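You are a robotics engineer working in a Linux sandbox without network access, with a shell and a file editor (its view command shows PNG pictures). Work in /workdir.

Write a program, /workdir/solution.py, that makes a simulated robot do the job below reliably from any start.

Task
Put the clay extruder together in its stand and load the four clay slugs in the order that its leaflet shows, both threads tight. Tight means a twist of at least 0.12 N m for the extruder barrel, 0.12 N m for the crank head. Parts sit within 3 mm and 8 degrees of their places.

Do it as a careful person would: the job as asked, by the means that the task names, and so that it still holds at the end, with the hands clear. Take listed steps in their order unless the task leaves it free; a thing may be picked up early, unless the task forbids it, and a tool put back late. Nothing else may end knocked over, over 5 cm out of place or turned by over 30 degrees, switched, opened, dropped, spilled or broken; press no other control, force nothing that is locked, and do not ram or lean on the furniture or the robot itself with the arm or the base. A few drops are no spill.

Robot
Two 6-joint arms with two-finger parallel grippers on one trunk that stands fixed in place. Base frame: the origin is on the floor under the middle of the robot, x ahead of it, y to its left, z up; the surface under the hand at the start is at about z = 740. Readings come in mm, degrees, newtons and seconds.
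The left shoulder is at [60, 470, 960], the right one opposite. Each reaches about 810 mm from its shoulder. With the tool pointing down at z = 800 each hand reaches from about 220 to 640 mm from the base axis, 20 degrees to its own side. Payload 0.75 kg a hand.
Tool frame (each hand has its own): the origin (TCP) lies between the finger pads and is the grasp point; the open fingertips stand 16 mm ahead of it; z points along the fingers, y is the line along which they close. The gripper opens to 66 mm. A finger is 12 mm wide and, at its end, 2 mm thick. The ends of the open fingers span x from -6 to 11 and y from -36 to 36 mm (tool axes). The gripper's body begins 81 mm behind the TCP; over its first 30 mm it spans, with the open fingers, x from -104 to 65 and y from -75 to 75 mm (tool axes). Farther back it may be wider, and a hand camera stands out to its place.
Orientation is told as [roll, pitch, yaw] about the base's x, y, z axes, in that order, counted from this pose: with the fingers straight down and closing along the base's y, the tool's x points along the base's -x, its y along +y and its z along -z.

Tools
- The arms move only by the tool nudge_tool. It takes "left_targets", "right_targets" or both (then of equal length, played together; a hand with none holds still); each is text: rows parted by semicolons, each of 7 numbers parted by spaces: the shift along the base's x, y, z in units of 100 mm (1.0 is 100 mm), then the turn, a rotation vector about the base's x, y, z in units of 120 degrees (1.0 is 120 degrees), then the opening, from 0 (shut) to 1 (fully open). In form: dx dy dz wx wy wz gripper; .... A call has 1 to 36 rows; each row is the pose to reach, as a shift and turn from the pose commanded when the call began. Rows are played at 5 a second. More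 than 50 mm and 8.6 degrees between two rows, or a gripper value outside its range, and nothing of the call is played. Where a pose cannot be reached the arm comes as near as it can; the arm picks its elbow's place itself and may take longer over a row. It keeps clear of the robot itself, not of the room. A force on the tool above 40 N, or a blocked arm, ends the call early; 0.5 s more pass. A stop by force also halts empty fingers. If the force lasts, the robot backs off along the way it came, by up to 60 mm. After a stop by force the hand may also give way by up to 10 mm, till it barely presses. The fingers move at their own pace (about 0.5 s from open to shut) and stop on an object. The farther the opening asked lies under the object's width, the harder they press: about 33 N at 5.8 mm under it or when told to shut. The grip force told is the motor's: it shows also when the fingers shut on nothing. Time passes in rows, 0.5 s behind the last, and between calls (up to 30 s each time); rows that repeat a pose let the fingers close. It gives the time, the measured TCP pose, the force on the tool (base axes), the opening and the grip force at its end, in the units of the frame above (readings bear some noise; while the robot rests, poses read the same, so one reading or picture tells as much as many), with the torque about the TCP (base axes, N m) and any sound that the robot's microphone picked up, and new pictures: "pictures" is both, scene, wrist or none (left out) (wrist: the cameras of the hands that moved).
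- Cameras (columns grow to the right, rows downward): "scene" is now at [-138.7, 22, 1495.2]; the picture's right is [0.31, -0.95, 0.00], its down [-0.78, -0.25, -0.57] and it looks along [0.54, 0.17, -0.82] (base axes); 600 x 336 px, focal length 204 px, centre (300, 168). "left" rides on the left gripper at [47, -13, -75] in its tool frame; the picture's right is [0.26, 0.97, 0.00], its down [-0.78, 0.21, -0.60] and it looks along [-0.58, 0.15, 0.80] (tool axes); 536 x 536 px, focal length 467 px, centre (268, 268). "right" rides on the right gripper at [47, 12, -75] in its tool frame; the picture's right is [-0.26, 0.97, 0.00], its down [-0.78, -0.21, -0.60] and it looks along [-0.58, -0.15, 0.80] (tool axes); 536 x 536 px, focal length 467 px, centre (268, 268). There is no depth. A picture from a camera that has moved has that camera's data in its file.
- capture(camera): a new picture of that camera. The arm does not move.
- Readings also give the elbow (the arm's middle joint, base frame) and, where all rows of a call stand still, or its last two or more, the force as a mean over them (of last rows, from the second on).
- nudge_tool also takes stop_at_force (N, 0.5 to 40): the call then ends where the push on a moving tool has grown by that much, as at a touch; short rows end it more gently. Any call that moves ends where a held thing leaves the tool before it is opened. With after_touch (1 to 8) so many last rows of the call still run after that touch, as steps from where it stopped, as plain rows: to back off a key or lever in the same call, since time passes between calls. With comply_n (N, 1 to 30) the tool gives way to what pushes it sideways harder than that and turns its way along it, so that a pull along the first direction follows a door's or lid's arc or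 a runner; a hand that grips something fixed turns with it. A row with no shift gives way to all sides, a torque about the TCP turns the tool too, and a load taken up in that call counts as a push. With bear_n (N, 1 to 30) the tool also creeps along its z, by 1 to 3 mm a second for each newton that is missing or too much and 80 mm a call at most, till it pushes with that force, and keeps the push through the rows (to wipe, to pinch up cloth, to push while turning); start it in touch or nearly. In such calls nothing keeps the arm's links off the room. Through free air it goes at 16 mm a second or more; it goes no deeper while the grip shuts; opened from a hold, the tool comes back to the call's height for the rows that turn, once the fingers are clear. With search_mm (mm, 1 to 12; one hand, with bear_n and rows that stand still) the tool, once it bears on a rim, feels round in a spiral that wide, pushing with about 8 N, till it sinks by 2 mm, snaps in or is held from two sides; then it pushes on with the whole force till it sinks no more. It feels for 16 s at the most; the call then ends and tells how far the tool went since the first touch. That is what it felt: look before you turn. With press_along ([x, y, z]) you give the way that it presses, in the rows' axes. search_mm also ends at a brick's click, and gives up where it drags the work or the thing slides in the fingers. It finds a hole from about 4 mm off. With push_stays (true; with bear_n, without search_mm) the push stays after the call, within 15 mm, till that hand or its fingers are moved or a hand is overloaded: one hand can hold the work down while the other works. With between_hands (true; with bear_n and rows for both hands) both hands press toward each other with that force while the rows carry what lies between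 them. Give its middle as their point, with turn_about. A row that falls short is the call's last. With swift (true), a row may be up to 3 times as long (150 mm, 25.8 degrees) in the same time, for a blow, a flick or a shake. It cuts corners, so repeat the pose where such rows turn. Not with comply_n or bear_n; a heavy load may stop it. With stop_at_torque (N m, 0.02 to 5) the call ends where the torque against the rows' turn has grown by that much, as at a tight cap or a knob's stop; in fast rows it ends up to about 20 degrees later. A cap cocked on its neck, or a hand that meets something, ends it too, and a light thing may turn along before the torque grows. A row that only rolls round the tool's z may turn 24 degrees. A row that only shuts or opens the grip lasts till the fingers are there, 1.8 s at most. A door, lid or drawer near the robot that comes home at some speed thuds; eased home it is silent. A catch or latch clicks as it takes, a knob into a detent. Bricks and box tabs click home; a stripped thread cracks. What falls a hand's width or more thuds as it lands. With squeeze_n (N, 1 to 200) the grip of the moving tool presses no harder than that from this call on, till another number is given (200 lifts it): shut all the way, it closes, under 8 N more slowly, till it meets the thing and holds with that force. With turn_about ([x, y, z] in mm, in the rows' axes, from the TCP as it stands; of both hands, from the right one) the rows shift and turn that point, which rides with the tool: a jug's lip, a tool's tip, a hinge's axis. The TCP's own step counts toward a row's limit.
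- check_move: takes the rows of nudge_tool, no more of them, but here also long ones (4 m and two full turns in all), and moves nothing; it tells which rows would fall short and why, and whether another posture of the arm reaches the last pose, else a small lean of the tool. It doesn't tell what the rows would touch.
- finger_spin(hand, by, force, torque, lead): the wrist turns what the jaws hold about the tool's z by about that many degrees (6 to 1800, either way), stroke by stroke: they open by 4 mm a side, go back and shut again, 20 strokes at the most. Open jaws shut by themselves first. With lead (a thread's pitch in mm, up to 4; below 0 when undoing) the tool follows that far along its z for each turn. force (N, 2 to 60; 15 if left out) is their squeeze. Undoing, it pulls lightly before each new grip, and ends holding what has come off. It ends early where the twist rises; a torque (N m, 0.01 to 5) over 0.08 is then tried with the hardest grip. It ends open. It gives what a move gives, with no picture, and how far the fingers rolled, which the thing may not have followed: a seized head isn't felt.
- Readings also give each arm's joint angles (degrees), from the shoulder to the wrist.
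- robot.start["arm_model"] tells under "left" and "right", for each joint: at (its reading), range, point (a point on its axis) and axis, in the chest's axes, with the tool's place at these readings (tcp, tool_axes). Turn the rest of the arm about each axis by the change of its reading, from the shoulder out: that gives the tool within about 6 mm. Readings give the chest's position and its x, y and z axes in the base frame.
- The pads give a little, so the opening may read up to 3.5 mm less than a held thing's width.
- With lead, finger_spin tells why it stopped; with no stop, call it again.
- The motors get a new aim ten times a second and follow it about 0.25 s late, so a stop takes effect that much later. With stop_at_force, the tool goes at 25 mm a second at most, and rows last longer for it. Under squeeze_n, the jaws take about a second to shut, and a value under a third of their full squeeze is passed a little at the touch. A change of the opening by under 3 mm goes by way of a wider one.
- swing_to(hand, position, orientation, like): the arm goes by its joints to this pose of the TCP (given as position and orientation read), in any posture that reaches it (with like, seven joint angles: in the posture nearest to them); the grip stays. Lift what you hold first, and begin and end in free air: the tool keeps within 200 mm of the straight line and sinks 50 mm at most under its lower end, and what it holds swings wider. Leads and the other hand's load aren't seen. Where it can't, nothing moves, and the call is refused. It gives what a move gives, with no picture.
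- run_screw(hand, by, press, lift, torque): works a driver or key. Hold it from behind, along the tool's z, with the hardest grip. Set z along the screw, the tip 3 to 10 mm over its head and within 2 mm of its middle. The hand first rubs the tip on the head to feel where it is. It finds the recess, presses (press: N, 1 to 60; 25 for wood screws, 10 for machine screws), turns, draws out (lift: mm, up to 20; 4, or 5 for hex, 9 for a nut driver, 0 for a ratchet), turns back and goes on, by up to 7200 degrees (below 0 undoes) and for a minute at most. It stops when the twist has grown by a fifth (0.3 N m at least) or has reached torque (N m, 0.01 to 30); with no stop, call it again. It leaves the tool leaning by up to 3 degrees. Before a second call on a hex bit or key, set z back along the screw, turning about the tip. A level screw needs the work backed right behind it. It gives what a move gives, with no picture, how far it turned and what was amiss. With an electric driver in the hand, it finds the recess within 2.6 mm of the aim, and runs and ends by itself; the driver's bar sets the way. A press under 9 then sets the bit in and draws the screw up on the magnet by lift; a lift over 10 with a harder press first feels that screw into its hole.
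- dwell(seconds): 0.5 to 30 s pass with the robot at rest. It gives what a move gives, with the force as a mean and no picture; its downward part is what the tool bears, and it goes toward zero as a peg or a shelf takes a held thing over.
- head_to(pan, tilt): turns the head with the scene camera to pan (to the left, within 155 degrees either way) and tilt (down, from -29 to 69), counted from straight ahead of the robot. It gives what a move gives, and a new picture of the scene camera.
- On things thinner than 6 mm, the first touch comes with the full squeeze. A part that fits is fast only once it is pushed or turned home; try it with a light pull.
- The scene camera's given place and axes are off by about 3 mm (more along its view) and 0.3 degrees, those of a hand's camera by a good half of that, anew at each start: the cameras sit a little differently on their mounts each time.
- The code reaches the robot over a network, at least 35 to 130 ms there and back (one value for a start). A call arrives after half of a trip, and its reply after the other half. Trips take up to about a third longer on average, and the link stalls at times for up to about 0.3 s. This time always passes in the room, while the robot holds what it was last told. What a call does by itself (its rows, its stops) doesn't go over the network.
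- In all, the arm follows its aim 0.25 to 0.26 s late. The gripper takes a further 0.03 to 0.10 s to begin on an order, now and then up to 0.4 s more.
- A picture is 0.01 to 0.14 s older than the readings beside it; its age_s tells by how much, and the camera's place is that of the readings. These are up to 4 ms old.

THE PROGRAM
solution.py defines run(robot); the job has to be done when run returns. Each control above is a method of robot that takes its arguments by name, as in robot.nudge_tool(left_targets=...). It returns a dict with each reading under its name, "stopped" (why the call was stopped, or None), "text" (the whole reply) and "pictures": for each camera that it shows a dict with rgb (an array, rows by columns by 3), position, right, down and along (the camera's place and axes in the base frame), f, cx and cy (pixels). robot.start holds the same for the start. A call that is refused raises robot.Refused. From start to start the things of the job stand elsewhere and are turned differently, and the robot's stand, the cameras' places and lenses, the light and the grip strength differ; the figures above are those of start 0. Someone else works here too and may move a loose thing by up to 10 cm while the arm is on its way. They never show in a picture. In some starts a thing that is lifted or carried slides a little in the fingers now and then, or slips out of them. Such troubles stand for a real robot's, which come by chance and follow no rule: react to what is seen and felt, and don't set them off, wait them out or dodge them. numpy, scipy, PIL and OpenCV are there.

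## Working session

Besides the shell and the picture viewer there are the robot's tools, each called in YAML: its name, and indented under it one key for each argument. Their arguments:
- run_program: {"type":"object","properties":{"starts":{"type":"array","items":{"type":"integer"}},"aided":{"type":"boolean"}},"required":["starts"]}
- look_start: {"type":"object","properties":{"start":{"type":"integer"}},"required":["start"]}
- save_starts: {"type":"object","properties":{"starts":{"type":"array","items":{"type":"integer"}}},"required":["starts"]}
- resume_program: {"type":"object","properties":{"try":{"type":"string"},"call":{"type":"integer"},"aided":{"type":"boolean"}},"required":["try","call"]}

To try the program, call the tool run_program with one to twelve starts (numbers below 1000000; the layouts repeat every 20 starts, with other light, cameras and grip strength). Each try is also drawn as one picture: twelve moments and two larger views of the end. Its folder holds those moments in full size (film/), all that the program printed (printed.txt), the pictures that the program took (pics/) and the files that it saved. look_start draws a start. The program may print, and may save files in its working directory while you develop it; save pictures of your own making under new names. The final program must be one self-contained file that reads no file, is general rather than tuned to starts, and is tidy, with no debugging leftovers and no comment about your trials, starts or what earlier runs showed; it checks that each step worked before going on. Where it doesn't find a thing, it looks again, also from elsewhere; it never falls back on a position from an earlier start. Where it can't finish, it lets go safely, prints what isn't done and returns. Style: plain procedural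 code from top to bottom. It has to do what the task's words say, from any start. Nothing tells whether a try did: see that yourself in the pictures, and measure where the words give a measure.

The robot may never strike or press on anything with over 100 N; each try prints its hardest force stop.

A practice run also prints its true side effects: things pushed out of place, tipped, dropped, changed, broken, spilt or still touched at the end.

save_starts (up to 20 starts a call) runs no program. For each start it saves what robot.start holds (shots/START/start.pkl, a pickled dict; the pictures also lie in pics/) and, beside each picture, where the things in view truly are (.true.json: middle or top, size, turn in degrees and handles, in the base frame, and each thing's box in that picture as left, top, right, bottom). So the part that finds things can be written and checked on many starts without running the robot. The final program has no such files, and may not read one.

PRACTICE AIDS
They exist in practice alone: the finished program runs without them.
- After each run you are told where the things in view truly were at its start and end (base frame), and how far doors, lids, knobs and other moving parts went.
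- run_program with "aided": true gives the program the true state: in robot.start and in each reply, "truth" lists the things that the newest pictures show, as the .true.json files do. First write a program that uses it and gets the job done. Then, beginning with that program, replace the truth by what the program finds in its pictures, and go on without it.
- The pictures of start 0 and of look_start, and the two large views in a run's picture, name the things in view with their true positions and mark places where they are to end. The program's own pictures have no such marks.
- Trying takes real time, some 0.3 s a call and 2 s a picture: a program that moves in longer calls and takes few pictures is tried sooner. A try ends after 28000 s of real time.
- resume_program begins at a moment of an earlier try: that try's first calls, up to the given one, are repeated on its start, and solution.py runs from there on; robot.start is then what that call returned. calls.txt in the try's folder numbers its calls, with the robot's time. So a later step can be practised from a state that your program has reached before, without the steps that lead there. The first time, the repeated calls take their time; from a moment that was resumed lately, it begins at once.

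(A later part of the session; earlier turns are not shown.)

```bash
cd /workdir && cat dev/src/00_head.py dev/src/10_parts.py dev/src/40_see.py
```

```text
"""Put the clay extruder together in its stand, load the slugs, and tighten both threads.

Lengths are in mm and angles in degrees. A pose is a rotation matrix R and a position p.
The arms are soft and their readings are off, so every target is measured with the hand's own
camera, by fitting the known shapes to its picture, and the hand is then steered to it in small steps.
"""
import contextlib
import itertools

import cv2
import numpy as np
from scipy.spatial import ConvexHull
from scipy.spatial.transform import Rotation

TABLE = 740.0
UP = np.array([0.0, 0.0, 1.0])
DOWN = np.diag([-1.0, 1.0, -1.0])


class Trouble(Exception):
    """A step did not work."""


# ---------------------------------------------------------------- geometry

def turn(vector):
    """The rotation matrix of a rotation vector."""
    return cv2.Rodrigues(np.radians(np.asarray(vector, float)))[0]


def turn_of(matrix):
    """The rotation vector of a rotation matrix."""
    return Rotation.from_matrix(matrix).as_rotvec(degrees=True)


def heading(vector):
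    """The angle of a vector's first two coordinates."""
    return np.degrees(np.arctan2(vector[1], vector[0]))


def lean(R):
    """The angle between a frame's z axis and the vertical."""
    return np.degrees(np.arccos(np.clip(R[2, 2], -1, 1)))


def wrapped(angle, period=360.0):
    """The angle less the nearest multiple of the period."""
    return (angle + period / 2) % period - period / 2


def pointing(yaw, tilt):
    """A tool orientation: fingers down, swung forward by tilt, then turned about the vertical by yaw."""
    return turn(UP * yaw) @ turn([0, -tilt, 0]) @ DOWN


def loop(radius, z, sides=36):
    """A closed level polygon round the z axis; with six sides, its flats face along x."""
    angles = (np.arange(sides + 1) + 0.5) * 2 * np.pi / sides
    radius = radius / np.cos(np.pi / sides) if sides == 6 else radius
    return np.c_[radius * np.cos(angles), radius * np.sin(angles), np.full(sides + 1, float(z))]


def lathe(profile, sides=36):
    """The corners of a convex solid with this profile of (radius, height) pairs."""
    return np.vstack([loop(radius, z, sides)[:-1] for radius, z in profile])


def cylinder(radius, low, high, bevel=0.0, sides=36):
    """The corners of an upright cylinder or prism with bevelled ends."""
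    return lathe([(radius - bevel, low), (radius, low + bevel), (radius, high - bevel), (radius - bevel, high)], sides)


def box(low, high, bevel=0.0):
    """The corners of a box with bevelled edges."""
    signs = np.array(list(itertools.product((-1, 1), repeat=3)))
    middle, half = (np.array(high) + low) / 2, (np.array(high) - low) / 2
    return np.vstack([middle + signs * (half - bevel + bevel * axis) for axis in np.eye(3)])


def make_shape(solids, creases=(), sunk=0.0):
    """A shape: convex solids, and lines on them that show as edges, up to `sunk` below their tops."""
    lowered = [np.c_[points[:, :2], np.minimum(points[:, 2], points[:, 2].max() - sunk)] for points in solids]
    planes = [np.unique(ConvexHull(points).equations.round(4), axis=0) for points in lowered]
    return dict(solids=list(solids), creases=list(creases), planes=planes)


def placed(shape, R, p):
    """A shape turned by R and then shifted by p."""
    return dict(solids=[points @ R.T + p for points in shape["solids"]],
                creases=[points @ R.T + p for points in shape["creases"]],
                planes=[np.c_[faces[:, :3] @ R.T, faces[:, 3] - faces[:, :3] @ R.T @ p] for faces in shape["planes"]])


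def raised(shape, z):
    return placed(shape, np.eye(3), UP * z)


def joined(shapes):
    return {key: [item for shape in shapes for item in shape[key]] for key in ("solids", "creases", "planes")}


# ---------------------------------------------------------------- the things of the job

STAND = make_shape([box([-54.6, -75, -1.1], [54.6, 75, 13.9], 1.4), lathe([(23.1, 35.8), (23.1, 50.75)], 6),
                    box([22, -14, 13], [46.6, 14, 51], 2)],
                   [loop(17.85, 50.75, 6), loop(16.4, 49.6, 6), loop(23.1, 50.75, 6)], 1.6)
NOZZLE = make_shape([cylinder(15.87, 0, 18, 0.9, 6)], [loop(13.05, 16.7), loop(14.3, 18), loop(7.2, 0)], 1.5)
DIE = make_shape([cylinder(12.3, 0, 4, 0.7)], [loop(2.7, 4, 4)], 0.5)
BARREL = make_shape([cylinder(12.6, 0, 85, 0.7), cylinder(14.9, 50.2, 68.6)], [loop(11.2, 85), loop(14.9, 68.6)], 1.0)
SLUG = make_shape([cylinder(9.2, 0, 15, 1.2)], [loop(9.1, 13.9)], 0.7)
PISTON = make_shape([cylinder(9.3, 0, 16, 1.0)], [loop(8.4, 16)], 1.2)
CRANK = make_shape([cylinder(16.87, 0, 18.2, 1.0), cylinder(3.95, 17, 70, 0, 16), cylinder(6.4, 66.4, 79.4, 0.8, 20)]
                   + [cylinder(*size)[:, [0, 2, 1]] + UP * 73 for size in
                      ((2.65, -30, 30, 0, 12), (4.8, 27.6, 37, 1, 16), (4.8, -37, -27.6, 1, 16))])

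# The leaflet's frame has its origin in the middle of its foot. A place on it is (0, to the left, up the page).
PAGE = turn([0, 30, 0])
LEAFLET = make_shape([box([0, -210, 2], [1, 210, 305]) @ PAGE.T],
                     [np.array([[0, -106, 17], [0, -197, 17], [0, -197, 84], [0, -106, 84], [0, -106, 17]]) @ PAGE.T])
SLUG_ICONS = [(0, left, 175) for left in (110, 10, -90, -190)]

# Colours as tints: the logarithms of red to green, blue to green and brightness, against the background.
TINTS = dict(purple=(0.24, 0.73, -0.2), pink=(0.8, 0.5, -0.12), white=(0.09, 0.08, 0.3), black=(0, 0.03, -0.5),
             brass=(0.21, -0.47, -0.22), blue=(-0.48, 0.52, -0.4), brown=(0.31, -0.08, -0.33),
             teal=(-0.09, 0.06, -0.07), steel=(0.1, 0.11, 0))
SLUG_COLOURS = ("purple", "white", "pink", "black")

# What else may stand about: something small, and the neighbours' leaflets on both sides of the job's own.
SMALL_THING = cylinder(13, 0, 17)
NEIGHBOURS = make_shape([box([0, y, 0], [60, y + 500, 305]) @ PAGE.T for y in (-780, 280)])

# The block that carries the robot's arms hangs over the near edge of the table, and shades a strip of it.
BASE_EDGE, BASE_TOP, SHADE_EDGE = 172.0, 835.0, 220.0
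BASE = make_shape([box([-200, -600, 0], [BASE_EDGE, 600, BASE_TOP])])

# marks: what shows from afar, as (colour or None for any, height, radius, weight).
# body: the height of the middle of its thickest piece. looks: the colours that this piece may seem to have.
# grip: the height on the part that goes between the pads, and where that lies in the tool's frame (x, z).
# twist: the same for screwing the part in. width: its width at the grip. squeeze and weight are in N.
# period: the pads may close along the part's x axis and at every multiple of this angle from it; 0 for any angle.
# entering: how deep it is lowered into the mouth, the least depth that shows it went in, and how hard it is pressed.
# rest, seat: the height of its foot over the table when it is put in, and when it is home; loose parts have neither.
PARTS = {
    "nozzle": dict(shape=NOZZLE, height=18, width=32, grip=(10, 3, 16), period=60, squeeze=30, weight=0.2,
                   entering=(7.5, 4, 2), rest=42, seat=42, body=9, looks=["blue"], marks=[("blue", 11, 18, 1.0)]),
    "die": dict(shape=DIE, height=4, width=24.6, grip=(-0.3, 3, 16), period=0, squeeze=15, weight=0.1,
                entering=(0, 0, 0), body=2, looks=["steel", "white"], marks=[("brown", 3, 26, 1.6)]),
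    "barrel": dict(shape=BARREL, height=85, width=25.2, grip=(24, 3, 10), twist=(59, 0, 5), period=0, squeeze=35,
                   weight=0.4, entering=(6, 2, 1), rest=55.5, seat=50.7, body=59, looks=["black"],
                   marks=[("black", 55, 14, 0.7), (None, 84, 12, 0.3), (None, 8, 13, 0.5), (None, -25, 10, -0.3)]),
    "piston": dict(shape=PISTON, height=16, width=18.6, grip=(8.5, 3, 16), period=0, squeeze=20, weight=0.3,
                   entering=(5.5, 2.5, 1), body=8, looks=["brass"], marks=[("brass", 9, 11, 1.0)]),
    "crank": dict(shape=CRANK, height=79, width=34, grip=(10, 3, 11), twist=(9, 0, 11), period=180, squeeze=35,
                  weight=0.5, entering=(6, 2, 1), rest=130, seat=125.5, body=9, looks=["blue"],
                  marks=[("blue", 9, 18, 0.8), (None, 45, 5, 0.5), (None, 73, 8, 0.3)]),
}
PARTS.update({colour: dict(shape=SLUG, height=15, width=18.4, grip=(8, 3, 16), period=0, squeeze=12, weight=0.1,
                           entering=(5.5, 2.5, 1), body=7.5, looks=[colour], marks=[(colour, 9, 11, 1.0)])
              for colour in SLUG_COLOURS})
TALL_PARTS = ("crank", "barrel")


def called(name):
    """What a part is called in messages."""
    return f"the {name} slug" if name in SLUG_COLOURS else f"the {name}"


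# ---------------------------------------------------------------- looking with the hand's camera

ORIGIN = np.eye(3), np.zeros(3)
LOWEST_LOOK = TABLE + 135


def tool_view(job, arm):
    """A new picture of the hand's camera, placed in the tool's frame, with the fingers marked as covered."""
    move(job, arm, [arm["aim"]], pictures="wrist")
    view = make_view(arm["reply"]["pictures"][arm["side"]])
    R, p = arm["read"]
    view["R"], view["p"] = arm["camera"] or (R.T @ view["R"], R.T @ (view["p"] - p))
    if not arm["camera"]:
        find_camera(arm, view)
    cover(view, fingers(max(arm["opening"], 17)), *ORIGIN)
    return view


def find_camera(arm, view):
    """Learn how the camera sits on its mount, from where it sees the open fingertips."""
    view["covered"][int(0.62 * len(view["covered"])):] = 1
    fit = fit_shape(view, fingers(arm["opening"]), *ORIGIN, [1.7] * 3 + [0.17] * 3, 20)
    view["covered"][:] = 0
    if fit["share"] > 0.6:
        arm["camera"] = view["R"], view["p"] = fit["R"].T @ view["R"], fit["R"].T @ (view["p"] - fit["p"])


def best_fit(view, shape, starts, spread, search):
    """The best of the fits that begin at these poses."""
    fits = [fit_shape(view, shape, R, p, spread, search) for R, p in starts]
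    return max(fits, key=lambda fit: fit["share"] * min(fit["count"], 40))


def measure_load(arm, view):
    """Measure how the part sits between the pads now. It may have slid along them, or swung about them."""
    load = arm["load"]
    part = PARTS[load["name"]]
    pivot = load["p"] + load["R"][:, 2] * part["grip"][0]
    down = -tool_pose(arm)[0][2] * [1, 0, 1]
    shape = raised(part["shape"], -part["grip"][0])
    far = range(0, 25 if load["name"] in TALL_PARTS else 13, 3)
    for swings, slides, enough in (((0, -6, 6), (0, -3, 3), 0.65), ((0, -10, 10, -20, 20), far, 0.45)):
        starts = [(turn([0, swing, 0]) @ load["R"], pivot + slide * down) for swing in swings for slide in slides]
        fit = best_fit(view, shape, starts, [2.5, 0.4, 2.5, 0.7, 3, 0.7], 10)
        if fit["share"] > enough and holds(arm):
            load.update(R=fit["R"], p=fit["p"] - fit["R"][:, 2] * part["grip"][0])
            cover(view, part["shape"], load["R"], load["p"], 4)
            return
    raise Trouble(f"{called(load['name'])} is not in the fingers as it should be")


def holds(arm):
    """Whether the fingers are shut on something as wide as what they were to grip."""
    return arm["asked"] == 0 and -4.5 < arm["opening"] - arm["width"] < 0.2 * arm["width"]


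def look(job, arm):
    """A new picture of the hand's camera, placed in the base frame. A held part is measured anew in it."""
    view = tool_view(job, arm)
    if arm["load"]:
        measure_load(arm, view)
    arm["view"] = view
    R, p = tool_pose(arm)
    return dict(view, R=R @ view["R"], p=R @ view["p"] + p)


def look_at(job, arm, target, distance=270.0, swing=0.0, tilt=0.0):
    """Take a picture of a place from afar, with the hand turned as near to swing and tilt as suits, or give None."""
    solids, points = obstacles(job, target), hand_points(FULL_OPENING)
    camera = np.array([47, -12 * np.sign(arm["shoulder"][1]), -75])
    gaze = np.array([-0.49, 0.12 * np.sign(arm["shoulder"][1]), 0.86])
    choices = []
    for turned, tilted in itertools.product(range(-80, 81, 20), range(-16, 33, 8)):
        R = pointing(outward(arm, target) + turned, tilted)
        p = target - R @ (camera + distance * gaze)
        p[2] = max(p[2], LOWEST_LOOK)
        line = np.linspace(target, p + R @ camera, 30)[2:]
        hidden = clearance(solids, line + UP * 6) < 6
        choices.append((min(comfort(arm, solids, points, R, p - UP * SAG), 8) - 6 * hidden
                        - abs(turned - swing) / 40 - abs(tilted - tilt) / 12, R, p))
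    score, R, p = max(choices, key=lambda choice: choice[0])
    if score < -6:
        return None
    travel(job, arm, R, p, FULL_OPENING)
    return look(job, arm)


def look_down(job, arm, target):
    """Take a picture from straight above a place."""
    solids, points = obstacles(job), hand_points(FULL_OPENING)
    choices = []
    for turned, tilted in itertools.product(range(-160, 161, 20), (-16, -24, -32)):
        R = pointing(outward(arm, target) + turned, tilted)
        p = target + UP * 140 - R @ arm["camera"][1]
        choices.append((comfort(arm, solids, points, R, p - UP * SAG) - abs(turned) / 100, R, p))
    _, R, p = max(choices, key=lambda choice: choice[0])
    travel(job, arm, R, p, FULL_OPENING)
    return look(job, arm)


def calibrate(job):
    """Learn how far each joint lies from its reading, and where the stand is, from several views of the stand."""
    state = np.zeros(18)
    cov = np.diag(np.square([1.5, 1.5, 1.5, 3, 3, 3] * 2 + [15, 15, 0.7, 0.1, 0.1, 6]))
    R_given, p_given = job["stand"]
    shape = raised(STAND, -30)
    for first, arm in zip((0, 6), job["arms"]):
        good = 0
        for distance, swing, tilt in ((310, 0, 0), (230, 60, 0), (230, -60, 0), (260, 0, 24), (220, 0, -8),
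                                      (300, 40, 8), (300, -40, 8)):
            R, p = job["stand"][0], job["stand"][1] + UP * 30
            view = look_at(job, arm, p, distance, swing, tilt)
            if not view:
                continue
            jacobian = forward(arm, inverse(arm, *arm["read"]))[2]
            model = np.c_[np.zeros((6, 12)), np.eye(6)]
            model[:, first:first + 6] = -jacobian
            model[:3, first:first + 6] -= np.radians(np.cross(jacobian[3:].T, p - arm["read"][1])).T
            doubt = model @ cov @ model.T + np.diag(np.square([1, 1, 1, 0.3, 0.3, 0.3]))
            errors = np.random.default_rng(0).multivariate_normal(np.zeros(6), doubt, 10 if good else 40)
            fit = best_fit(view, shape, [(turn(error[3:]) @ R, p + error[:3]) for error in errors],
                           2 * np.sqrt(np.diag(doubt)) + 1, 20 if good else 45)
            if fit["share"] < 0.5 or not arm["camera"]:
                continue
            gain = cov @ model.T @ np.linalg.inv(doubt + 2 * fit["cov"])
            state += gain @ np.r_[fit["p"] - p, turn_of(fit["R"] @ R.T)]
            cov -= gain @ model @ cov
            job["arms"][0]["offsets"], job["arms"][1]["offsets"] = state[:6].copy(), state[6:12].copy()
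            job["stand"] = turn(state[15:]) @ R_given, p_given + state[12:15]
            good += 1
            if good == 5:
                break
        park(job, arm)
        if good < 3:
            raise Trouble(f"the {arm['side']} hand's camera doesn't make out the stand")
```

```bash
cd /workdir && cat dev/src/50_find.py dev/src/65_check.py dev/src/80_run.py
```

```text
# ---------------------------------------------------------------- finding the parts

PLATE_TOP, POST_TOP, DIE_REST = 14.0, 51.0, 15.0


def scene_view(job, pan=0.0, tilt=56.0):
    """A picture of the head's camera, with both arms out of its way."""
    for arm in job["arms"]:
        park(job, arm)
    return make_view(job["robot"].head_to(pan=pan, tilt=tilt)["pictures"]["scene"])


def survey(job):
    """Find the stand and the leaflet, and read the slugs' order."""
    for pan, tilt in ((0, 56), (0, 45), (15, 50), (-15, 50), (8, 38), (-8, 62)):
        view = scene_view(job, pan, tilt)
        stand = find_stand(view)
        leaflet = stand and find_leaflet(view, stand[1])
        order = leaflet and read_order(view, leaflet)
        if order:
            job.update(stand=stand, leaflet=leaflet, order=order, area=work_area(stand, leaflet))
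            job["clutter"] = clutter(job, view)
            return
    raise Trouble("the stand and its leaflet were not made out")


def fit_part(view, name, R, p, doubt, search, any_turn=False):
    """Fit an upright part near this pose. Its place is least sure along the line of sight."""
    part = PARTS[name]
    turns = range(0, part["period"], 15) if any_turn and part["period"] else [0]
    away = turn(UP * heading(p - view["p"]))[:, 0]
    shifts = (0, -1, 1, -2, 2) if len(turns) == 1 else (0, -1, 1)
    starts = [(turn(UP * angle) @ R, p + shift * doubt * away) for angle in turns for shift in shifts]
    return best_fit(view, part["shape"], starts, [doubt, doubt, 2.5, 0.5, 0.5, 8 if part["period"] else 0], search)


def merit(fit):
    """How far a fit is to be believed. Parts seldom lean, and a leaning fit may be the true pose's mirror image."""
    return (fit["share"] - min(abs(wrapped(lean(fit["R"]), 90)), 20) / 150) * min(fit["count"], 45)


def is_sure(fit):
    """Whether so much of a part's edges was met that it is not mistaken for another thing."""
    return fit["share"] > (0.75 if fit["count"] < 120 else 0.62)


def fit_fallen(view, name, turns, middle, doubt, search):
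    """Fit a part that may lie any way and on anything, with its body near this point and turned about as one of these.

    So free a fit meets more edges by chance, which is taken off its share.
    """
    height = PARTS[name]["body"]
    shape = raised(PARTS[name]["shape"], -height)
    fit = max((fit_shape(view, shape, R, middle, [doubt, doubt, 3, 10, 10, 10], search) for R in turns), key=merit)
    return dict(fit, p=fit["p"] - fit["R"][:, 2] * height, share=fit["share"] - 0.08)


def ways_to_lie(name):
    """Orientations near all those in which a fallen part may come to rest."""
    if name in TALL_PARTS:
        rests = [(100, 0), (73, 90)] if name == "crank" else [(90, 0)]
        ways = [(yaw, *rest) for yaw in range(0, 360, 12) for rest in rests]
    elif name == "nozzle":
        ways = itertools.product(range(0, 360, 30), range(0, 181, 30), (0, 30))
    else:
        ways = itertools.product(range(0, 360, 30), (0, 25) if name == "die" else (0, 30, 60, 90), [0])
    return [turn(UP * yaw) @ turn([0, tip, 0]) @ turn(UP * roll) for yaw, tip, roll in ways if tip % 180 or yaw == 0]


def middle_of(name, R, p):
    """The middle of a part's body."""
    return p + R[:, 2] * PARTS[name]["body"]


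def without_others(job, view, name):
    """The view with the robot's base, the extruder and the tall parts other than this one marked as covered.

    A fallen part may lie on the stand's plate or post, so these stay free then.
    """
    pixels = np.moveaxis(np.indices(view["covered"].shape)[::-1], 0, -1)
    view = dict(view, covered=view["covered"] | (at_height(view, pixels, BASE_TOP)[..., 0] < BASE_EDGE))
    plate, socket, post, *parts = assembly(job)["solids"]
    cover(view, dict(solids=[socket] + parts + [plate, post] * (name not in job["fallen"])), *job["stand"], 0)
    for other, pose in job["places"].items():
        if other != name and other in TALL_PARTS:
            cover(view, PARTS[other]["shape"], *pose, 1)
    return view


def levels_under(job, point):
    """The heights over the table of the surfaces on which something may rest whose middle is over this point."""
    local = ((point - job["stand"][1]) @ job["stand"][0])[:2]
    off_plate, off_post = (np.abs(local) - [54.6, 75]).max(), (np.abs(local - [34.3, 0]) - [12.3, 14]).max()
    levels = (0, off_plate > -3), (PLATE_TOP, off_plate < 5), (POST_TOP, off_post < 5)
    return [level for level, is_under in levels if is_under]


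def lying_height(name):
    """About how high a fallen part's body lies over what it rests on."""
    return min(PARTS[name]["width"] / 2, 0.6 * PARTS[name]["height"])


def spotted(job, view, name):
    """The places at which a picture shows something like this part, upright."""
    view = without_others(job, view, name)
    spots = spot(job, view, PARTS[name]["marks"]) + (spot_in_shade(job, view) if name == "white" else [])
    return [place for _, place in spots]


def spotted_fallen(job, view, name):
    """The points at which a picture shows something like this part's body, if the part may have fallen."""
    if name not in job["fallen"]:
        return []
    view, height, radius = without_others(job, view, name), lying_height(name), PARTS[name]["width"] / 2 + 2
    spots = [found for colour in PARTS[name]["looks"] for found in spot(job, view, [(colour, height, radius, 1.0)])]
    points = [(level, at_height(view, project(view, place + UP * height), TABLE + level + height))
              for _, place in sorted(spots, key=lambda found: -found[0]) for level in (0, PLATE_TOP, POST_TOP)]
    return [point for level, point in points if level in levels_under(job, point)]


def looks_right(job, view, name, fit):
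    """Whether the small thing that was fitted has this part's colour. White looks grey in the shade."""
    middle = middle_of(name, fit["R"], fit["p"])
    inside = middle + np.vstack([loop(14 if name == "nozzle" else 4, z, 12) for z in (-4, 0, 4)])
    tint = np.median(seen_at(view, table_tints(view, job["area"] == 1), inside), axis=0)
    colour = min(SLUG_COLOURS + ("brass", "blue"), key=lambda colour: np.linalg.norm(tint - TINTS[colour]))
    grey = colour == "black" and tint[2] > -0.28 and middle[0] < SHADE_EDGE and "white" not in job["put_in"]
    return ("white" if grey else colour) in PARTS[name]["looks"]


def blotchiness(view, p):
    """How uneven the top of a slug at p looks. Clay is plain, unlike print that happens to show the same edges."""
    top = p + np.vstack([loop(radius, 15, 12) for radius in (1.5, 3, 4.5, 6)])
    brightness = seen_at(view, view["smooth"], top).mean(1)
    return brightness.std() / (brightness.mean() + 25)


def recognise(job, view, name):
    """The best fit of a part to a picture of a hand's camera, or None."""
    alone, middles = without_others(job, view, name), spotted_fallen(job, view, name)
    places = [place + UP * DIE_REST * (name == "die") for place in spotted(job, view, name)]
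    if name not in TALL_PARTS:
        places = [place for place in places if 0 in levels_under(job, place)]
        places += [middle - UP * lying_height(name) for middle in middles]
    fits = [fit_part(alone, name, np.eye(3), place, 9, 16, any_turn=True) for place in places]
    if name in SLUG_COLOURS:
        fits = [dict(fit, share=fit["share"] - 3 * blotchiness(view, fit["p"]) * (fit["p"][0] > SHADE_EDGE))
                for fit in fits]
    fits += [fit_fallen(alone, name, ways_to_lie(name), middle, 6, 12) for middle in middles]
    fits = [fit for fit in fits if fit["share"] > 0.55 and fit["count"] > (30 if middles and fit["share"] < 0.8 else 20)
            and (name not in SLUG_COLOURS or looks_right(job, view, name, fit))]
    return max(fits, key=merit, default=None)


def nearer_arm(job, place):
    return min(job["arms"], key=lambda arm: np.linalg.norm((place - arm["shoulder"])[:2]))


def take_turn(job, arm):
    """Have the other arm make room for this one."""
    park(job, job["arms"][arm is job["arms"][0]])
    job["working"] = arm
    return arm


def sight(job, name, place):
    """Look for a part round a place with the nearer hand's camera, and from other sides where it is only glimpsed.

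    Gives its pose from a clear and well centred picture, or None.
    """
    for swing in (0, 0, 50, -50):
        arm = take_turn(job, nearer_arm(job, place))
        facing_base = 70 * np.sign(outward(arm, place)) * (place[0] < SHADE_EDGE)
        target = np.append(place[:2], TABLE + levels_under(job, place)[-1] + PARTS[name]["height"] / 2)
        view = look_at(job, arm, target, 270 - abs(swing), swing + facing_base)
        fit = view and recognise(job, view, name)
        if not fit:
            break
        before, place = place, middle_of(name, fit["R"], fit["p"])
        if is_sure(fit) and np.linalg.norm((place - before)[:2]) < 45:
            return fit["R"], fit["p"]
    return None


def at_stand(job, place, within=25.0):
    """Whether a place lies over or under the stand's mouth."""
    return np.linalg.norm((place - job["stand"][1])[:2]) < within


def perched(job, arm, name):
    """The pose of a fallen part that lies on top of the mouth instead of in it, or None."""
    entry = mouth_place(job) + UP * 5
    view = look_at(job, arm, entry, 200)
    if not view:
        return None
    shifts = [np.zeros(3), *loop(11, 0, 3)[:3]] + [*loop(18, 4, 6)[:6]] * (name in ("nozzle", "die"))
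    fits = [fit_fallen(view, name, ways_to_lie(name), entry + shift, 4, 20) for shift in shifts]
    fits = [fit for fit in fits if fit["share"] > 0.68 and looks_right(job, view, name, fit)]
    fit = max(fits, key=merit, default=None)
    return fit and (fit["R"], fit["p"])


def locate(job, view, name):
    """Find a part: where the head spots it, where it was last seen, then all over the table, from the base on."""
    likely = spotted_fallen(job, view, name) + spotted(job, view, name)
    last_seen = [job["places"].pop(name)[1]] if name in job["places"] else []
    everywhere = [np.array([x, job["stand"][1][1] + y, TABLE]) for x in np.linspace(205, job["stand"][1][0] + 110, 3)
                  for y in (0, 150, -150, 300, -300)]
    for place in likely[:1] + last_seen + likely[1:] + [job["stand"][1]] + everywhere:
        on_mouth = name in job["fallen"] and at_stand(job, place, 50)
        try:
            pose = on_mouth and perched(job, take_turn(job, nearer_arm(job, place)), name) or sight(job, name, place)
        except Trouble as trouble:
            print(f"One place could not be searched: {trouble}")
            continue
        if pose:
            job["places"][name] = pose
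            return
    job["fallen"].add(name)
    raise Trouble(f"{called(name)} was not found")


def look_for(job, name):
    """Find a part, and the tall ones too if they are no longer where they were: they stand in the hands' way."""
    view = scene_view(job)
    job["clutter"] = clutter(job, view)
    for other in TALL_PARTS:
        known = job["places"].get(other)
        stayed = known and any(np.linalg.norm((place - known[1])[:2]) < 25 for place in spotted(job, view, other))
        if other != name and other not in job["put_in"] and not stayed:
            locate(job, view, other)
    locate(job, view, name)


# ---------------------------------------------------------------- checking what was put in

FINGERTIPS = (0, 3, 16)
# How red and how blue the bore looks against the stand's plate, by the part that is uppermost in it.
BORE_TINTS = dict(nozzle=(-0.35, 0.55), die=(0.19, 0.07), white=(0.19, 0.07), black=(0.19, 0.07), purple=(0.19, 0.31),
                  pink=(0.58, 0.25), piston=(0.38, -0.76))


def take_back(job, name):
    """Note that a part is not in its place in the stand after all."""
    job["seats"].pop(name, None)
    job["put_in"].remove(name)
    job["fallen"].add(name)
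    job["places"][name] = job["stand"]


def measure_seat(job, arm, name):
    """The pose of the uppermost part in a picture from the side, and how far it is over its seat and out of true."""
    part, (R, p) = PARTS[name], job["seats"][name]
    R_stand, p_stand = job["stand"]
    others = {other: pose for other, pose in job["seats"].items() if other != name}
    below = placed(assembly(dict(seats=others)), R.T, -R.T @ p)
    planes = below["planes"] + part["shape"]["planes"]
    turns = range(0, part["period"], 15) if part["period"] else [0]
    wobble = 0.2 if "twist" in part else 2
    spread = [0.2, 0.2, 2, wobble, wobble, 8 if part["period"] else 0]
    for swing in (0, 50, -50):
        view = look_at(job, arm, p_stand + p + UP * min(part["height"] / 2, 15), 210, swing, 16)
        if not view:
            continue
        base = best_fit(view, dict(below, planes=planes), [(R_stand @ R, p_stand + p + shift) for shift in SHIFTS],
                        [3, 3, 3, 1, 1, 1.5], 16)
        starts = [(base["R"] @ turn(UP * angle), base["p"] + UP * z) for z in (0, 3, 6, 9) for angle in turns]
        fit = best_fit(view, dict(part["shape"], planes=planes), starts, spread, 0)
        if min(base["share"], fit["share"]) > 0.6:
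            return (fit["R"], fit["p"]), (fit["p"] - base["p"])[2] + p[2] - part["seat"], lean(base["R"].T @ fit["R"])
    take_back(job, name)
    raise Trouble(f"{called(name)} doesn't show in the stand")


def check_nozzle(job, arm):
    """See that the nozzle is down in its socket."""
    _, height, angle = measure_seat(job, arm, "nozzle")
    if height > 2.5 or angle > 5:
        take_back(job, "nozzle")
        raise Trouble("the nozzle is not down in its socket")


def ring_share(view, ring):
    """How much of a ring shows as an edge."""
    pixels = project(view, ring)
    normals = pixels - pixels.mean(0)
    offsets, clear = edge_profiles(view, pixels, normals / np.linalg.norm(normals, axis=1)[:, None], 3)
    return (clear * (np.abs(offsets) < 0.7)).max(1).mean()


def blue_round(view, entry):
    """The points of a ring on the die's seat, about its middle, and how blue each of them looks."""
    ring = loop(0.4 * PARTS["die"]["width"], 0)[:-1]
    red, _, blue = seen_at(view, view["smooth"], entry + ring - UP * 9).T + 8
    return ring, np.log(blue / red)


def lies_square(view, name, R, entry, clear):
    """Whether a loose part lies square in the bore: the die hides all the blue under it, others show a round rim."""
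    if name == "die":
        return np.ptp(blue_round(view, entry)[1]) < 0.45
    rims = [loop(PARTS[name]["width"] / 2, -depth) @ R.T + entry for depth in range(6, 90, 2)]
    return max(ring_share(view, rim) for rim in rims) > clear


def where_to_push(view, name, entry):
    """The point, from the mouth's middle, to which the fingertips push a stuck part: a tilted die on its high side."""
    if name != "die":
        return -3 * UP
    ring, blue = blue_round(view, entry)
    return turn(UP * heading(blue @ ring)) @ [-5.5, 0, -10]


def lies_on_rim(job, arm, name):
    """Whether a loose part stands or lies level on the mouth, so that pushing it cannot help."""
    pose = perched(job, arm, name)
    return bool(pose) and abs(wrapped(lean(pose[0]), 90)) < 15 and middle_of(name, *pose)[2] > mouth_place(job)[2]


def poke(job, arm, goal):
    """Push what has stuck in the mouth down with the shut fingertips, towards this point from the mouth's middle."""
    entry = mouth_place(job)
    solids, points = obstacles(job, entry), hand_points(FULL_OPENING)
    choices = [(*best_yaw(arm, FINGERTIPS, solids, points, job["stand"][0], entry + UP * 25, tilt, 0), tilt)
               for tilt in range(0, 45, 4)]
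    _, yaw, tilt = max(choices, key=lambda choice: choice[0] - choice[2] / 8)
    travel(job, arm, *lifted(arm, grip_pose(FINGERTIPS, entry + UP * 35, yaw, tilt)))
    entry = measure_mouth(job, look(job, arm))[1]
    set_fingers(job, arm, 0, squeeze_n=10)
    steer(job, arm, *grip_pose(FINGERTIPS, entry + np.append(goal[:2], 20), yaw, tilt), 1.0, 3)
    press_down(job, arm, *grip_pose(FINGERTIPS, entry + goal, yaw, tilt), 4)
    rise(job, arm, 32 - goal[2])
    set_fingers(job, arm, FULL_OPENING)


def shows_in_bore(job, view, name, entry):
    """Whether the bore has about the colour that it takes on from this part."""
    rings = np.vstack([loop(share * PARTS[name]["width"], -10) for share in (0.325, 0.38, 0.435)])
    bore, plate = (seen_at(view, view["smooth"], points) for points in (entry + rings, job["stand"][1] + loop(45, 14)))
    seen = tints_of(bore, np.median(plate, axis=0)).mean(0)[:2]
    gaps = {other: np.linalg.norm(seen - tint) for other, tint in BORE_TINTS.items()}
    return gaps[name] <= 1.5 * min(gaps.values())


def check_inside(job, arm, name):
    """See from above that a loose part lies square down in the bore, and help it down where it has stuck."""
    for clear in (0.42, 0.33, 0.27, 0.27):
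        view = look_down(job, arm, mouth_place(job))
        R, entry = measure_mouth(job, view)
        square = lies_square(view, name, R, entry, clear)
        if square or not lies_square(view, name, R, entry, 0.27) and lies_on_rim(job, arm, name):
            break
        poke(job, arm, where_to_push(view, name, entry))
    if not square:
        take_back(job, name)
        raise Trouble(f"{called(name)} is stuck in the mouth")
    if not shows_in_bore(job, view, name, entry):
        take_back(job, name)
        raise Trouble(f"{called(name)} doesn't show in the bore")


# ---------------------------------------------------------------- the job

def note_loss(job, arm):
    """Note that the load has left the fingers. Over the mouth it may have dropped in, which the step's check shows."""
    name = arm["load"]["name"]
    R, p = tool_pose(arm)
    place = np.append((R @ arm["load"]["p"] + p)[:2], TABLE)
    job["fallen"].add(name)
    if at_stand(job, place):
        note_put_in(job, arm)
    else:
        job["places"][name] = np.eye(3), place
    arm["load"] = None


def recover(job):
    """Put back what a hand still holds, and bring the hands up into free air. Shut fingers may be in a bore."""
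    for arm in job["arms"]:
        with contextlib.suppress(Trouble):
            if arm["load"] and holds(arm):
                set_down(job, arm, *arm["load"]["origin"])
        if arm["load"]:
            note_loss(job, arm)
        with contextlib.suppress(Trouble):
            if arm["opening"] < 2:
                rise(job, arm, 30)
            if arm["asked"] < FULL_OPENING or arm["read"][1][2] < LOWEST_LOOK:
                let_go(job, arm, 70)


def find_and_plan(job, name):
    """Find a part and plan how to take it. One that has fallen over or is hemmed in is first set on a clear place."""
    for moves in range(5):
        look_for(job, name)
        choice = plan(job, name) if lean(job["places"][name][0]) < 12 else None
        if choice and (choice["room"] > TOUCHING or moves) or not turn_over(job, name):
            break
    if not choice:
        raise Trouble(f"{called(name)} lies so that no hand can stand it up")
    return choice


def fetch(job, name):
    """Find a part, pick it up and put it into the stand."""
    choice = find_and_plan(job, name)
    arm = take_turn(job, choice["arm"])
    pick(job, arm, name, PARTS[name]["grip"], choice["R"])
    put_in(job, arm, name)


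def add_part(job, name):
    """Do the leaflet's step for one part and check it; try again where something goes wrong."""
    for _ in range(6):
        try:
            if name not in job["put_in"]:
                fetch(job, name)
            if name == "nozzle":
                check_nozzle(job, job["working"])
            elif "twist" in PARTS[name]:
                screw(job, name)
            else:
                check_inside(job, job["working"], name)
            return
        except Trouble as trouble:
            print(f"Trouble with {called(name)}: {trouble}")
            recover(job)
    raise Trouble(f"{called(name)} could not be put in its place")


def run(robot):
    """Do the leaflet's steps in their order, then take both hands clear."""
    job = dict(robot=robot, arms=[new_arm(robot.start, side) for side in ("left", "right")], working=None,
               stand=None, clutter=[], places={}, put_in=[], seats={}, fallen=set())
    to_do = ["nozzle", "die", "barrel", "slugs", "piston", "crank"]
    try:
        for arm in job["arms"]:
            take_over(job, arm)
        survey(job)
        calibrate(job)
        to_do[3:4] = job["order"]
        while to_do:
            add_part(job, to_do[0])
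            del to_do[0]
        print("The extruder is put together and loaded, and both threads are tight.")
    except (Trouble, robot.Refused) as trouble:
        print(f"Stopped, because {trouble}. Not done: {', '.join(map(called, to_do))}.")
        recover(job)
    for arm in job["arms"]:
        with contextlib.suppress(Trouble):
            park(job, arm)
```

```bash
cd /workdir && cat dev/src/30_arm.py dev/src/35_clear.py dev/src/70_screw.py
```

```text
# ---------------------------------------------------------------- the arms

JOINT_AXES = np.eye(3)[[2, 1, 1, 0, 1, 0]]
LINK_TO_TOOL = np.array([[0.0, 0.0, 1.0], [0.0, 1.0, 0.0], [-1.0, 0.0, 0.0]])
STIFFNESS = np.array([1.4, 1.4, 2.5, 0.5, 0.7, 0.25])  # of the joints, in N m a degree
FULL_OPENING = 66.0
HAND_BOX = box([-58, -75, -205], [65, 75, -50])


def new_arm(start, side):
    """What is known of an arm: its build, its calibration, its last readings and orders, and its load."""
    model = start["arm_model"][side]
    shoulder, elbow, wrist, tool = (np.array(point) for point in
                                    (model["point"][1], model["point"][3], model["point"][5], model["tcp"]))
    lengths = np.linalg.norm([elbow - shoulder, wrist - elbow, tool - wrist], axis=1)
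    arm = dict(side=side, shoulder=shoulder + start["chest position"], lengths=lengths, offsets=np.zeros(6),
               trim=np.zeros(6), asked=FULL_OPENING, width=0.0, camera=None, load=None, aim=None)
    take_readings(arm, start)
    return arm


def take_readings(arm, reply):
    side = arm["side"]
    R = Rotation.from_euler("xyz", reply[side + "_orientation"], degrees=True).as_matrix() @ DOWN
    arm.update(read=(R, np.array(reply[side + "_position"])), opening=reply[side + "_opening"], reply=reply)


def forward(arm, angles):
    """The tool's pose at these joint angles, and how it changes with each of them."""
    upper, fore, hand = arm["lengths"]
    R, p, axes, points = np.eye(3), arm["shoulder"], [], []
    for angle, axis, length in zip(angles, JOINT_AXES, (0, upper, fore, 0, hand, 0)):
        axes.append(R @ axis)
        points.append(p)
        R = R @ turn(axis * angle)
        p = p + R[:, 0] * length
    return R @ LINK_TO_TOOL, p, np.vstack([np.radians(np.cross(axes, p - points)).T, np.transpose(axes)])


def inverse(arm, R, p):
    """The joint angles for a pose, elbow up: swing, shoulder, elbow, forearm roll, wrist, hand roll."""
    upper, fore, hand = arm["lengths"]
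    wrist = p - hand * R[:, 2] - arm["shoulder"]
    reach = np.linalg.norm(wrist)
    cosines = [(a * a + reach ** 2 - b * b) / (2 * a * reach) for a, b in ((upper, fore), (fore, upper))]
    at_shoulder, at_wrist = np.degrees(np.arccos(np.clip(cosines, -1, 1)))
    slope = np.degrees(np.arcsin(wrist[2] / reach))
    rest = turn([0, slope - at_wrist, 0]) @ turn(-UP * heading(wrist)) @ R @ LINK_TO_TOOL.T
    return np.array([heading(wrist), -slope - at_shoulder, at_shoulder + at_wrist, heading([-rest[2, 0], rest[1, 0]]),
                     np.degrees(np.arccos(np.clip(rest[0, 0], -1, 1))), heading([rest[0, 2], rest[0, 1]])])


def error_at(arm, R, p):
    """How far the tool truly lies from this reading: a shift and a rotation vector."""
    error = forward(arm, inverse(arm, R, p))[2] @ arm["offsets"]
    return error[:3], error[3:]


def tool_pose(arm):
    """The tool's true pose, as far as the calibration tells it."""
    R, p = arm["read"]
    shift, twist = error_at(arm, R, p)
    return turn(twist) @ R, p + shift


def joints_for(arm, R, p):
    """The joint readings at which the tool truly has this pose."""
    shift, twist = error_at(arm, R, p)
    return inverse(arm, turn(-twist) @ R, p - shift)


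def trunk_room(arm, R, p):
    """How far the hand keeps in front of the robot's own base, or above it."""
    if p[0] > 400:
        return np.inf
    R, p, _ = forward(arm, joints_for(arm, R, p))
    return max((HAND_BOX @ R.T + p)[:, 0].min() - 152, p[2] - 890)


def slack(arm, R, p):
    """How far a pose keeps off the base and full stretch (mm), a straight wrist and the joints' limits (degrees)."""
    _, shoulder, elbow, forearm, wrist, hand = inverse(arm, R, p)
    spare = arm["lengths"][:2].sum() - np.linalg.norm(p - arm["lengths"][2] * R[:, 2] - arm["shoulder"])
    return min(-12 - shoulder, spare / 2 - 3, 150 - elbow, 85 - abs(forearm), wrist - 18, 120 - wrist, 168 - abs(hand),
               trunk_room(arm, R, p))


def command_for(arm, angles, senses=0.0, press=0.0):
    """The pose to command for these joint readings, while the joints move in these senses (-1, 0 or 1).

    It makes up for sag, friction and the load's weight, and has the tool press down so hard (N).
    """
    R, p, jacobian = forward(arm, angles)
    lever = np.linalg.norm((p - 100 * R[:, 2] - arm["shoulder"])[:2]) / 1000
    sag = np.array([0, 3.26 * lever - 0.16, 0.33, 0, 0, 0])
    friction = np.array([0.16, 0.48 + 1.59 * lever, 0.5, 0.15, 0.27, 0.16])
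    lift = (PARTS[arm["load"]["name"]]["weight"] if arm["load"] else 0.0) - press
    bending = lift * np.degrees(jacobian[2]) / 1000 / STIFFNESS
    return forward(arm, angles - sag + senses * friction + bending + arm["trim"])[:2]


def take_over(job, arm):
    """Have the arm hold the pose that it has, or one just above. After this its commanded pose is known exactly."""
    robot, side = job["robot"], arm["side"]
    arm["trim"] = np.zeros(6)
    for lift in (0, 15, 40):
        R, p = command_for(arm, inverse(arm, *lifted(arm, arm["read"], arm["read"][1][2] + lift)))
        orientation = Rotation.from_matrix(R @ DOWN).as_euler("xyz", degrees=True)
        try:
            take_readings(arm, robot.swing_to(hand=side, position=p.tolist(), orientation=orientation.tolist(),
                                              like=list(arm["reply"][side + "_joint angles"])))
        except robot.Refused:
            continue
        arm["aim"] = R, p
        return
    raise Trouble(f"the {side} arm doesn't take its orders")


def play(job, arm, poses, opening=None, **options):
    """Command the tool through these poses, one a row. Gives why the robot stopped, or None."""
    arm["asked"] = arm["asked"] if opening is None else min(opening, FULL_OPENING)
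    for first in range(0, len(poses), 36):
        R_aim, p_aim = arm["aim"]
        rows = [[*(p - p_aim) / 100, *turn_of(R @ R_aim.T) / 120, arm["asked"] / FULL_OPENING]
                for R, p in poses[first:first + 36]]
        targets = {arm["side"] + "_targets": "; ".join(" ".join(f"{value:.6f}" for value in row) for row in rows)}
        try:
            reply = job["robot"].nudge_tool(**targets, **options)
        except job["robot"].Refused as refusal:
            return str(refusal)
        take_readings(arm, reply)
        if reply["stopped"] or "out of reach" in reply["text"]:
            take_over(job, arm)
            return reply["stopped"] or "out of reach"
        arm["aim"] = poses[first + len(rows) - 1]
    return None


def move(job, arm, poses, opening=None, **options):
    """Play poses where nothing should stop the arm."""
    stopped = play(job, arm, poses, opening, **options)
    if stopped:
        raise Trouble(f"the {arm['side']} arm was stopped: {stopped}")


def spaced(pose_at, step):
    """Poses along a way from 0 to 1, eased at both ends, at most `step` mm and 8 degrees apart."""
    count = 1
    while True:
        shares = np.linspace(0, 1, count + 1)
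        poses = [pose_at(share) for share in 0.4 * shares + 0.6 * shares ** 2 * (3 - 2 * shares)]
        longest = max(max(np.linalg.norm(q - p) / step, np.linalg.norm(turn_of(S @ R.T)) / 8)
                      for (R, p), (S, q) in zip(poses, poses[1:]))
        if longest <= 1:
            return poses[1:]
        count = int(count * longest) + 1


def straight(start, end, step=30.0):
    """The poses of a straight way between two poses."""
    twist = turn_of(end[0] @ start[0].T)
    return spaced(lambda share: (turn(twist * share) @ start[0], start[1] + (end[1] - start[1]) * share), step)


def by_joints(arm, start, end, step=45.0):
    """The poses of a way on which all joints turn evenly."""
    first, last = inverse(arm, *start), inverse(arm, *end)
    return spaced(lambda share: forward(arm, first + (last - first) * share)[:2], step)


def commands(arm, way, press=0.0):
    """The poses to command so that the tool truly goes through those of a way, and then rests without creeping."""
    last, senses, poses = inverse(arm, *arm["read"]), np.zeros(6), [arm["aim"]]
    for pose in way:
        angles = joints_for(arm, *pose)
        moving = np.abs(angles - last) > 0.06
        senses[moving], last[moving] = np.sign(angles - last)[moving], angles[moving]
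        poses += straight(poses[-1], command_for(arm, angles, senses, press), 48.0)
    poses += poses[-1:] + straight(poses[-1], command_for(arm, angles, 0.0, press), 48.0)
    return poses[1:] + poses[-1:] * 2


def glide(job, arm, R, p, step=12.0, press=0.0):
    """Move the tool straight to a pose."""
    move(job, arm, commands(arm, straight(tool_pose(arm), (R, p), step), press))


def steer(job, arm, R, p, near=1.0, level=1.5):
    """Move the tool to a pose in free air, and correct it till it is within `near` sideways and `level` in height.

    Where the joints' friction makes it jump to and fro, more and more is allowed.
    """
    miss = np.zeros(3)
    for attempt in range(14):
        R_now, p_now = tool_pose(arm)
        before, miss = miss, p - p_now
        off = max(np.linalg.norm(miss[:2]) / near, abs(miss[2]) / level, np.linalg.norm(turn_of(R @ R_now.T)) / near)
        if off < max(1, 0.4 + attempt / 7):
            return
        if attempt > 1 and max(np.linalg.norm(miss[:2]), -miss[2]) > 8 and np.linalg.norm(miss - before) < 2:
            raise Trouble(f"something is in the {arm['side']} hand's way")
        glide(job, arm, R, p)
        arm["trim"] = arm["trim"] + 0.4 * (joints_for(arm, R, p) - inverse(arm, *arm["read"]))


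def press_down(job, arm, R, p, hardest):
    """Lower the tool to a pose, pressing up to so hard (N) where it meets something. Gives how far above it stays."""
    press, gap = 0.0, tool_pose(arm)[1][2] - p[2]
    while press <= hardest and gap > 0.8:
        glide(job, arm, R, p + UP * max(gap - 4, 0), 2.0, press)
        before, gap = gap, tool_pose(arm)[1][2] - p[2]
        if before - gap < 0.7:
            press += max(0.5, press)
    return gap


# ---------------------------------------------------------------- keeping clear

# A finger's cross-sections, as (z, x from, x to, y from, y to), with y counted from its pad.
FINGER = np.array([(16, -2, 8, 0, 1.75), (-24, -15.9, 15.9, 3.7, 19.5), (-60, -28.4, 23, 7, 35.5)])
# The boxes that hold the rest of the hand: its rail, its camera, the mount behind and the wrist.
HAND_PARTS = [((-35, -75, -111), (35, 75, -81)), ((35, -28, -150), (65, 28, -68)),
              ((-104, -28, -140), (-50, 28, -83)), ((-40, -40, -200), (40, 40, -120))]
SAG = 10.0


def fingers(opening):
    """The shape of both fingers, in the tool's frame."""
    corners = np.array([(x, y + opening / 2, row[0]) for row in FINGER for x in row[1:3] for y in row[3:]])
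    return make_shape([corners, corners * [1, -1, 1]])


def skin(low, high):
    """Points over the faces of a box, close enough together that no part fits between them."""
    points = np.array(list(itertools.product(*(np.linspace(a, b, int((b - a) / 20) + 2) for a, b in zip(low, high)))))
    return points[((points == low) | (points == high)).any(1)]


def hand_points(opening):
    """Points over the outside of the hand, in the tool's frame."""
    heights = np.arange(16, -70, -12)
    rows = np.transpose([np.interp(-heights, -FINGER[:, 0], column) for column in FINGER.T])
    edges = np.array([(x, y + opening / 2, row[0]) for row in rows for x in np.linspace(*row[1:3], 3) for y in row[3:]])
    return np.vstack([edges, edges * [1, -1, 1]] + [skin(*corners) for corners in HAND_PARTS])


def load_points(load):
    """The corners of a held part, in the tool's frame."""
    return np.vstack(PARTS[load["name"]]["shape"]["solids"]) @ load["R"].T + load["p"]


def bulk(points, yaw):
    """The faces of an upright prism round these points, one of which looks this way."""
    normals = np.vstack([loop(1, 0, 12)[:-1] @ turn(UP * (yaw + 15)).T, UP, -UP])
    return np.c_[normals, -(points @ normals.T).max(0)]


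def obstacles(job, apart_from=None):
    """The faces of all solids that stand about, but for things at these places, and where each solid's faces begin."""
    things = [(solid, *job["stand"]) for solid in assembly(job)["solids"]] + job["clutter"]
    things += [(np.vstack(PARTS[name]["shape"]["solids"]), *pose) for name, pose in job["places"].items()]
    solids = [bulk(points @ R.T + p, heading(R[:, 0])) for points, R, p in things
              if apart_from is None or np.linalg.norm((p - apart_from)[..., :2], axis=-1).min() > 26]
    solids += placed(LEAFLET, *job["leaflet"])["planes"] + placed(NEIGHBOURS, np.eye(3), job["leaflet"][1])["planes"]
    solids += BASE["planes"]
    return np.vstack(solids), np.cumsum([0] + [len(planes) for planes in solids[:-1]])


def clearance(solids, points):
    """How far these points keep off the solids, at the least."""
    planes, firsts = solids
    return np.maximum.reduceat(points @ planes[:, :3].T + planes[:, 3], firsts, axis=1).min()


def comfort(arm, solids, points, R, p):
    """How well a pose suits: up to 10 with room to spare, under 0 if out of reach or in touch with something."""
    room = min(slack(arm, R, p), 10.0)
    if room < 0:
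        return room
    over_table = (points[points[:, 2] < -25] @ R[2]).min() + p[2] - TABLE
    return min(room, 0.7 * over_table, 0.7 * clearance(solids, points @ R.T + p))


def outward(arm, place):
    """The heading from the arm's shoulder to a place."""
    return heading(place - arm["shoulder"])


def lifted(arm, pose, z=0.0):
    """The pose raised to at least this height, and leaned as far as the arm's reach asks for."""
    R, p = pose[0], np.append(pose[1][:2], max(pose[1][2], z))
    axis = turn(UP * outward(arm, p))[:, 1]
    for angle in range(70):
        leaned = turn(-angle * axis) @ R
        if inverse(arm, leaned, p)[2] > 16:
            break
    return leaned, p


def travel(job, arm, R, p, opening=None):
    """Go to a pose, over whatever stands in the way."""
    start, goal = tool_pose(arm), (R, p)
    solids, points = obstacles(job), hand_points(FULL_OPENING)
    if arm["load"]:
        points = np.vstack([points, load_points(arm["load"])[::5]])
    ways = []
    for z in np.arange(min(start[1][2], goal[1][2]), TABLE + 330, 20):
        high_start, high_goal = lifted(arm, start, z), lifted(arm, goal, z)
        across = by_joints(arm, high_start, high_goal, 30.0 if arm["load"] else 40.0)
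        sweep = [(points @ S.T + q - UP * SAG, trunk_room(arm, S, q))
                 for S, q in by_joints(arm, high_start, high_goal, 20.0)]
        room = min(min(clearance(solids, swept), swept[:, 2].min() - TABLE, 5 * off_base) for swept, off_base in sweep)
        ways.append((room, straight(start, high_start, 20.0) + across + straight(high_goal, goal, 20.0)))
        if room > 20:
            break
    arm["trim"] = np.zeros(6)
    move(job, arm, commands(arm, max(ways, key=lambda way: way[0])[1]), opening)


def park(job, arm):
    """Take the hand to its own side, out of the head camera's view and the other arm's way."""
    goal = pointing(0, 0), np.array([330, arm["shoulder"][1], TABLE + 260])
    if np.linalg.norm(arm["read"][1] - goal[1]) < 60:
        return
    if job["stand"]:
        travel(job, arm, *goal)
    else:
        move(job, arm, commands(arm, by_joints(arm, arm["read"], goal, 40.0)))


# ---------------------------------------------------------------- screwing

PITCH = 1.5
# Twists as they are felt, in N m. The joints' friction alone may feel like 0.11, and a weak grip slips at 0.24.
# On its seat, a thread's twist grows by about 0.04 with each step of a stroke.
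RISING, FIRM, HARD = 0.11, 0.16, 0.3
BEARING = 3.5  # N
BAR_PLAY = 22.0  # how far the crank's bar may be turned from the middle of the gap between the fingers


def plan_strokes(job, name):
    """Choose the arm and the least tilt that allow good strokes round the stand's axis, and their range of yaws."""
    foot = job["stand"][1] + job["seats"][name][1]
    plans = []
    for arm, tilt in itertools.product(job["arms"], range(0, 37, 4)):
        middle = outward(arm, foot)
        sweep = next((angle for angle in range(0, 155, 2) for side in (-1, 1)
                      if slack(arm, *grip_pose(PARTS[name]["twist"], foot, middle + side * angle, tilt)) < 0), 155) - 2
        enough = 95 - BAR_PLAY if name == "crank" else 60
        plans.append((min(sweep, enough) - tilt / 20 + sweep / 1000, arm, tilt, (middle - sweep, middle + sweep)))
    return max(plans, key=lambda plan: plan[0])[1:]


def first_yaw(name, R, yaws):
    """The yaw at which the next stroke begins, with the part turned as R."""
    if name != "crank":
        return yaws[1]
    bar = yaws[1] + BAR_PLAY - (yaws[1] + BAR_PLAY - heading(R[:, 1])) % 180
    return min(yaws[1], bar if bar > yaws[0] + 60 else bar + BAR_PLAY)


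def twist_felt(arm):
    """The twist that resists a clockwise turn, from the torque about the tool's axis and the lag of the hand's roll."""
    axis = arm["read"][0][:, 2]
    told = -np.dot(arm["reply"][arm["side"] + "_torque"], axis)
    lag = inverse(arm, *arm["aim"])[5] - inverse(arm, *arm["read"])[5] - 0.3
    return (told + STIFFNESS[5] * lag) / 2 / -axis[2]


def is_tight(felt, openings):
    """Whether the last steps' twists show a tight thread. One that pries the fingers apart is all the grip can give."""
    pried = (openings[-1] - min(openings[-4:]) > 0.25 and max(felt[-3:]) > FIRM
             and sum(twist > RISING for twist in felt[-4:]) > 2)
    return pried or felt[-1] > HARD or sum(twist > FIRM for twist in felt[-9:]) > 4


def is_slipping(felt, openings):
    """Whether the grip has given way. Turned on from here, the part would roll out from between the pads."""
    return max(felt[-3:]) > FIRM and (felt[-1] < max(felt[-3:]) - 0.1 or openings[-1] < max(openings[-3:]) - 0.4)


def stroke(job, arm, name, angle, felt):
    """Turn the gripped part clockwise by up to this angle, adding each step's twist to `felt`. Tells if it got tight.

    The hand bears down on the part, the harder the more it rises, so that it cannot draw anything out of the stand.
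    """
    R, p = tool_pose(arm)
    axis = p + R @ [PARTS[name]["twist"][1], 0, PARTS[name]["twist"][2]]
    way = [(turn(-UP * turned) @ R, axis + turn(-UP * turned) @ (p - axis) - UP * PITCH * turned / 360)
           for turned in np.arange(4, angle + 1, 4)]
    openings, heights = [arm["opening"]], []
    while way:
        count = 1 if max(felt[-2:]) > RISING else 3
        heights.append(tool_pose(arm)[1][2])
        press = min(BEARING + heights[-1] - min(heights), 9.0)
        move(job, arm, [command_for(arm, joints_for(arm, *pose), 0.0, press) for pose in way[:count]])
        del way[:count]
        if twist_felt(arm) > RISING:
            move(job, arm, [arm["aim"]] * 3)
        felt.append(twist_felt(arm))
        openings.append(arm["opening"])
        if is_tight(felt, openings):
            return True
        if len(openings) > 3 and is_slipping(felt, openings):
            break
    return False


def screw(job, name):
    """Screw a part home, stroke by stroke, till it is tight and down on its seat."""
    part = PARTS[name]
    arm, tilt, yaws = plan_strokes(job, name)
    take_turn(job, arm)
    R_stand, p_stand = job["stand"]
    R, foot = R_stand @ job["seats"][name][0], p_stand + job["seats"][name][1]
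    felt = [0.0]
    for _ in range(18):
        gripping = grip_pose(part["twist"], foot, first_yaw(name, R, yaws), tilt)
        travel(job, arm, *over(arm, name, part["twist"], *gripping), FULL_OPENING)
        fit = fit_part(look(job, arm), name, R, foot, 3, 16, any_turn=True)
        if fit["share"] < 0.5:
            R, foot = measure_seat(job, arm, name)[0]
            continue
        R, foot = fit["R"], fit["p"]
        yaw = first_yaw(name, R, yaws)
        close_in(job, arm, name, *grip_pose(part["twist"], foot, yaw, tilt), 3.0)
        shut_on(job, arm, name)
        tight = stroke(job, arm, name, yaw - yaws[0], felt)
        R = turn(UP * (heading(tool_pose(arm)[0][:, 1]) - 90 - yaw)) @ R
        job["seats"][name] = R_stand.T @ R, UP * part["seat" if tight else "rest"]
        let_go(job, arm, above_grip(name, "twist"))
        if tight:
            if measure_seat(job, arm, name)[1] > 2.8:
                raise Trouble(f"{called(name)} is hard to turn before it is down")
            return
    raise Trouble(f"{called(name)} does not get tight")
```

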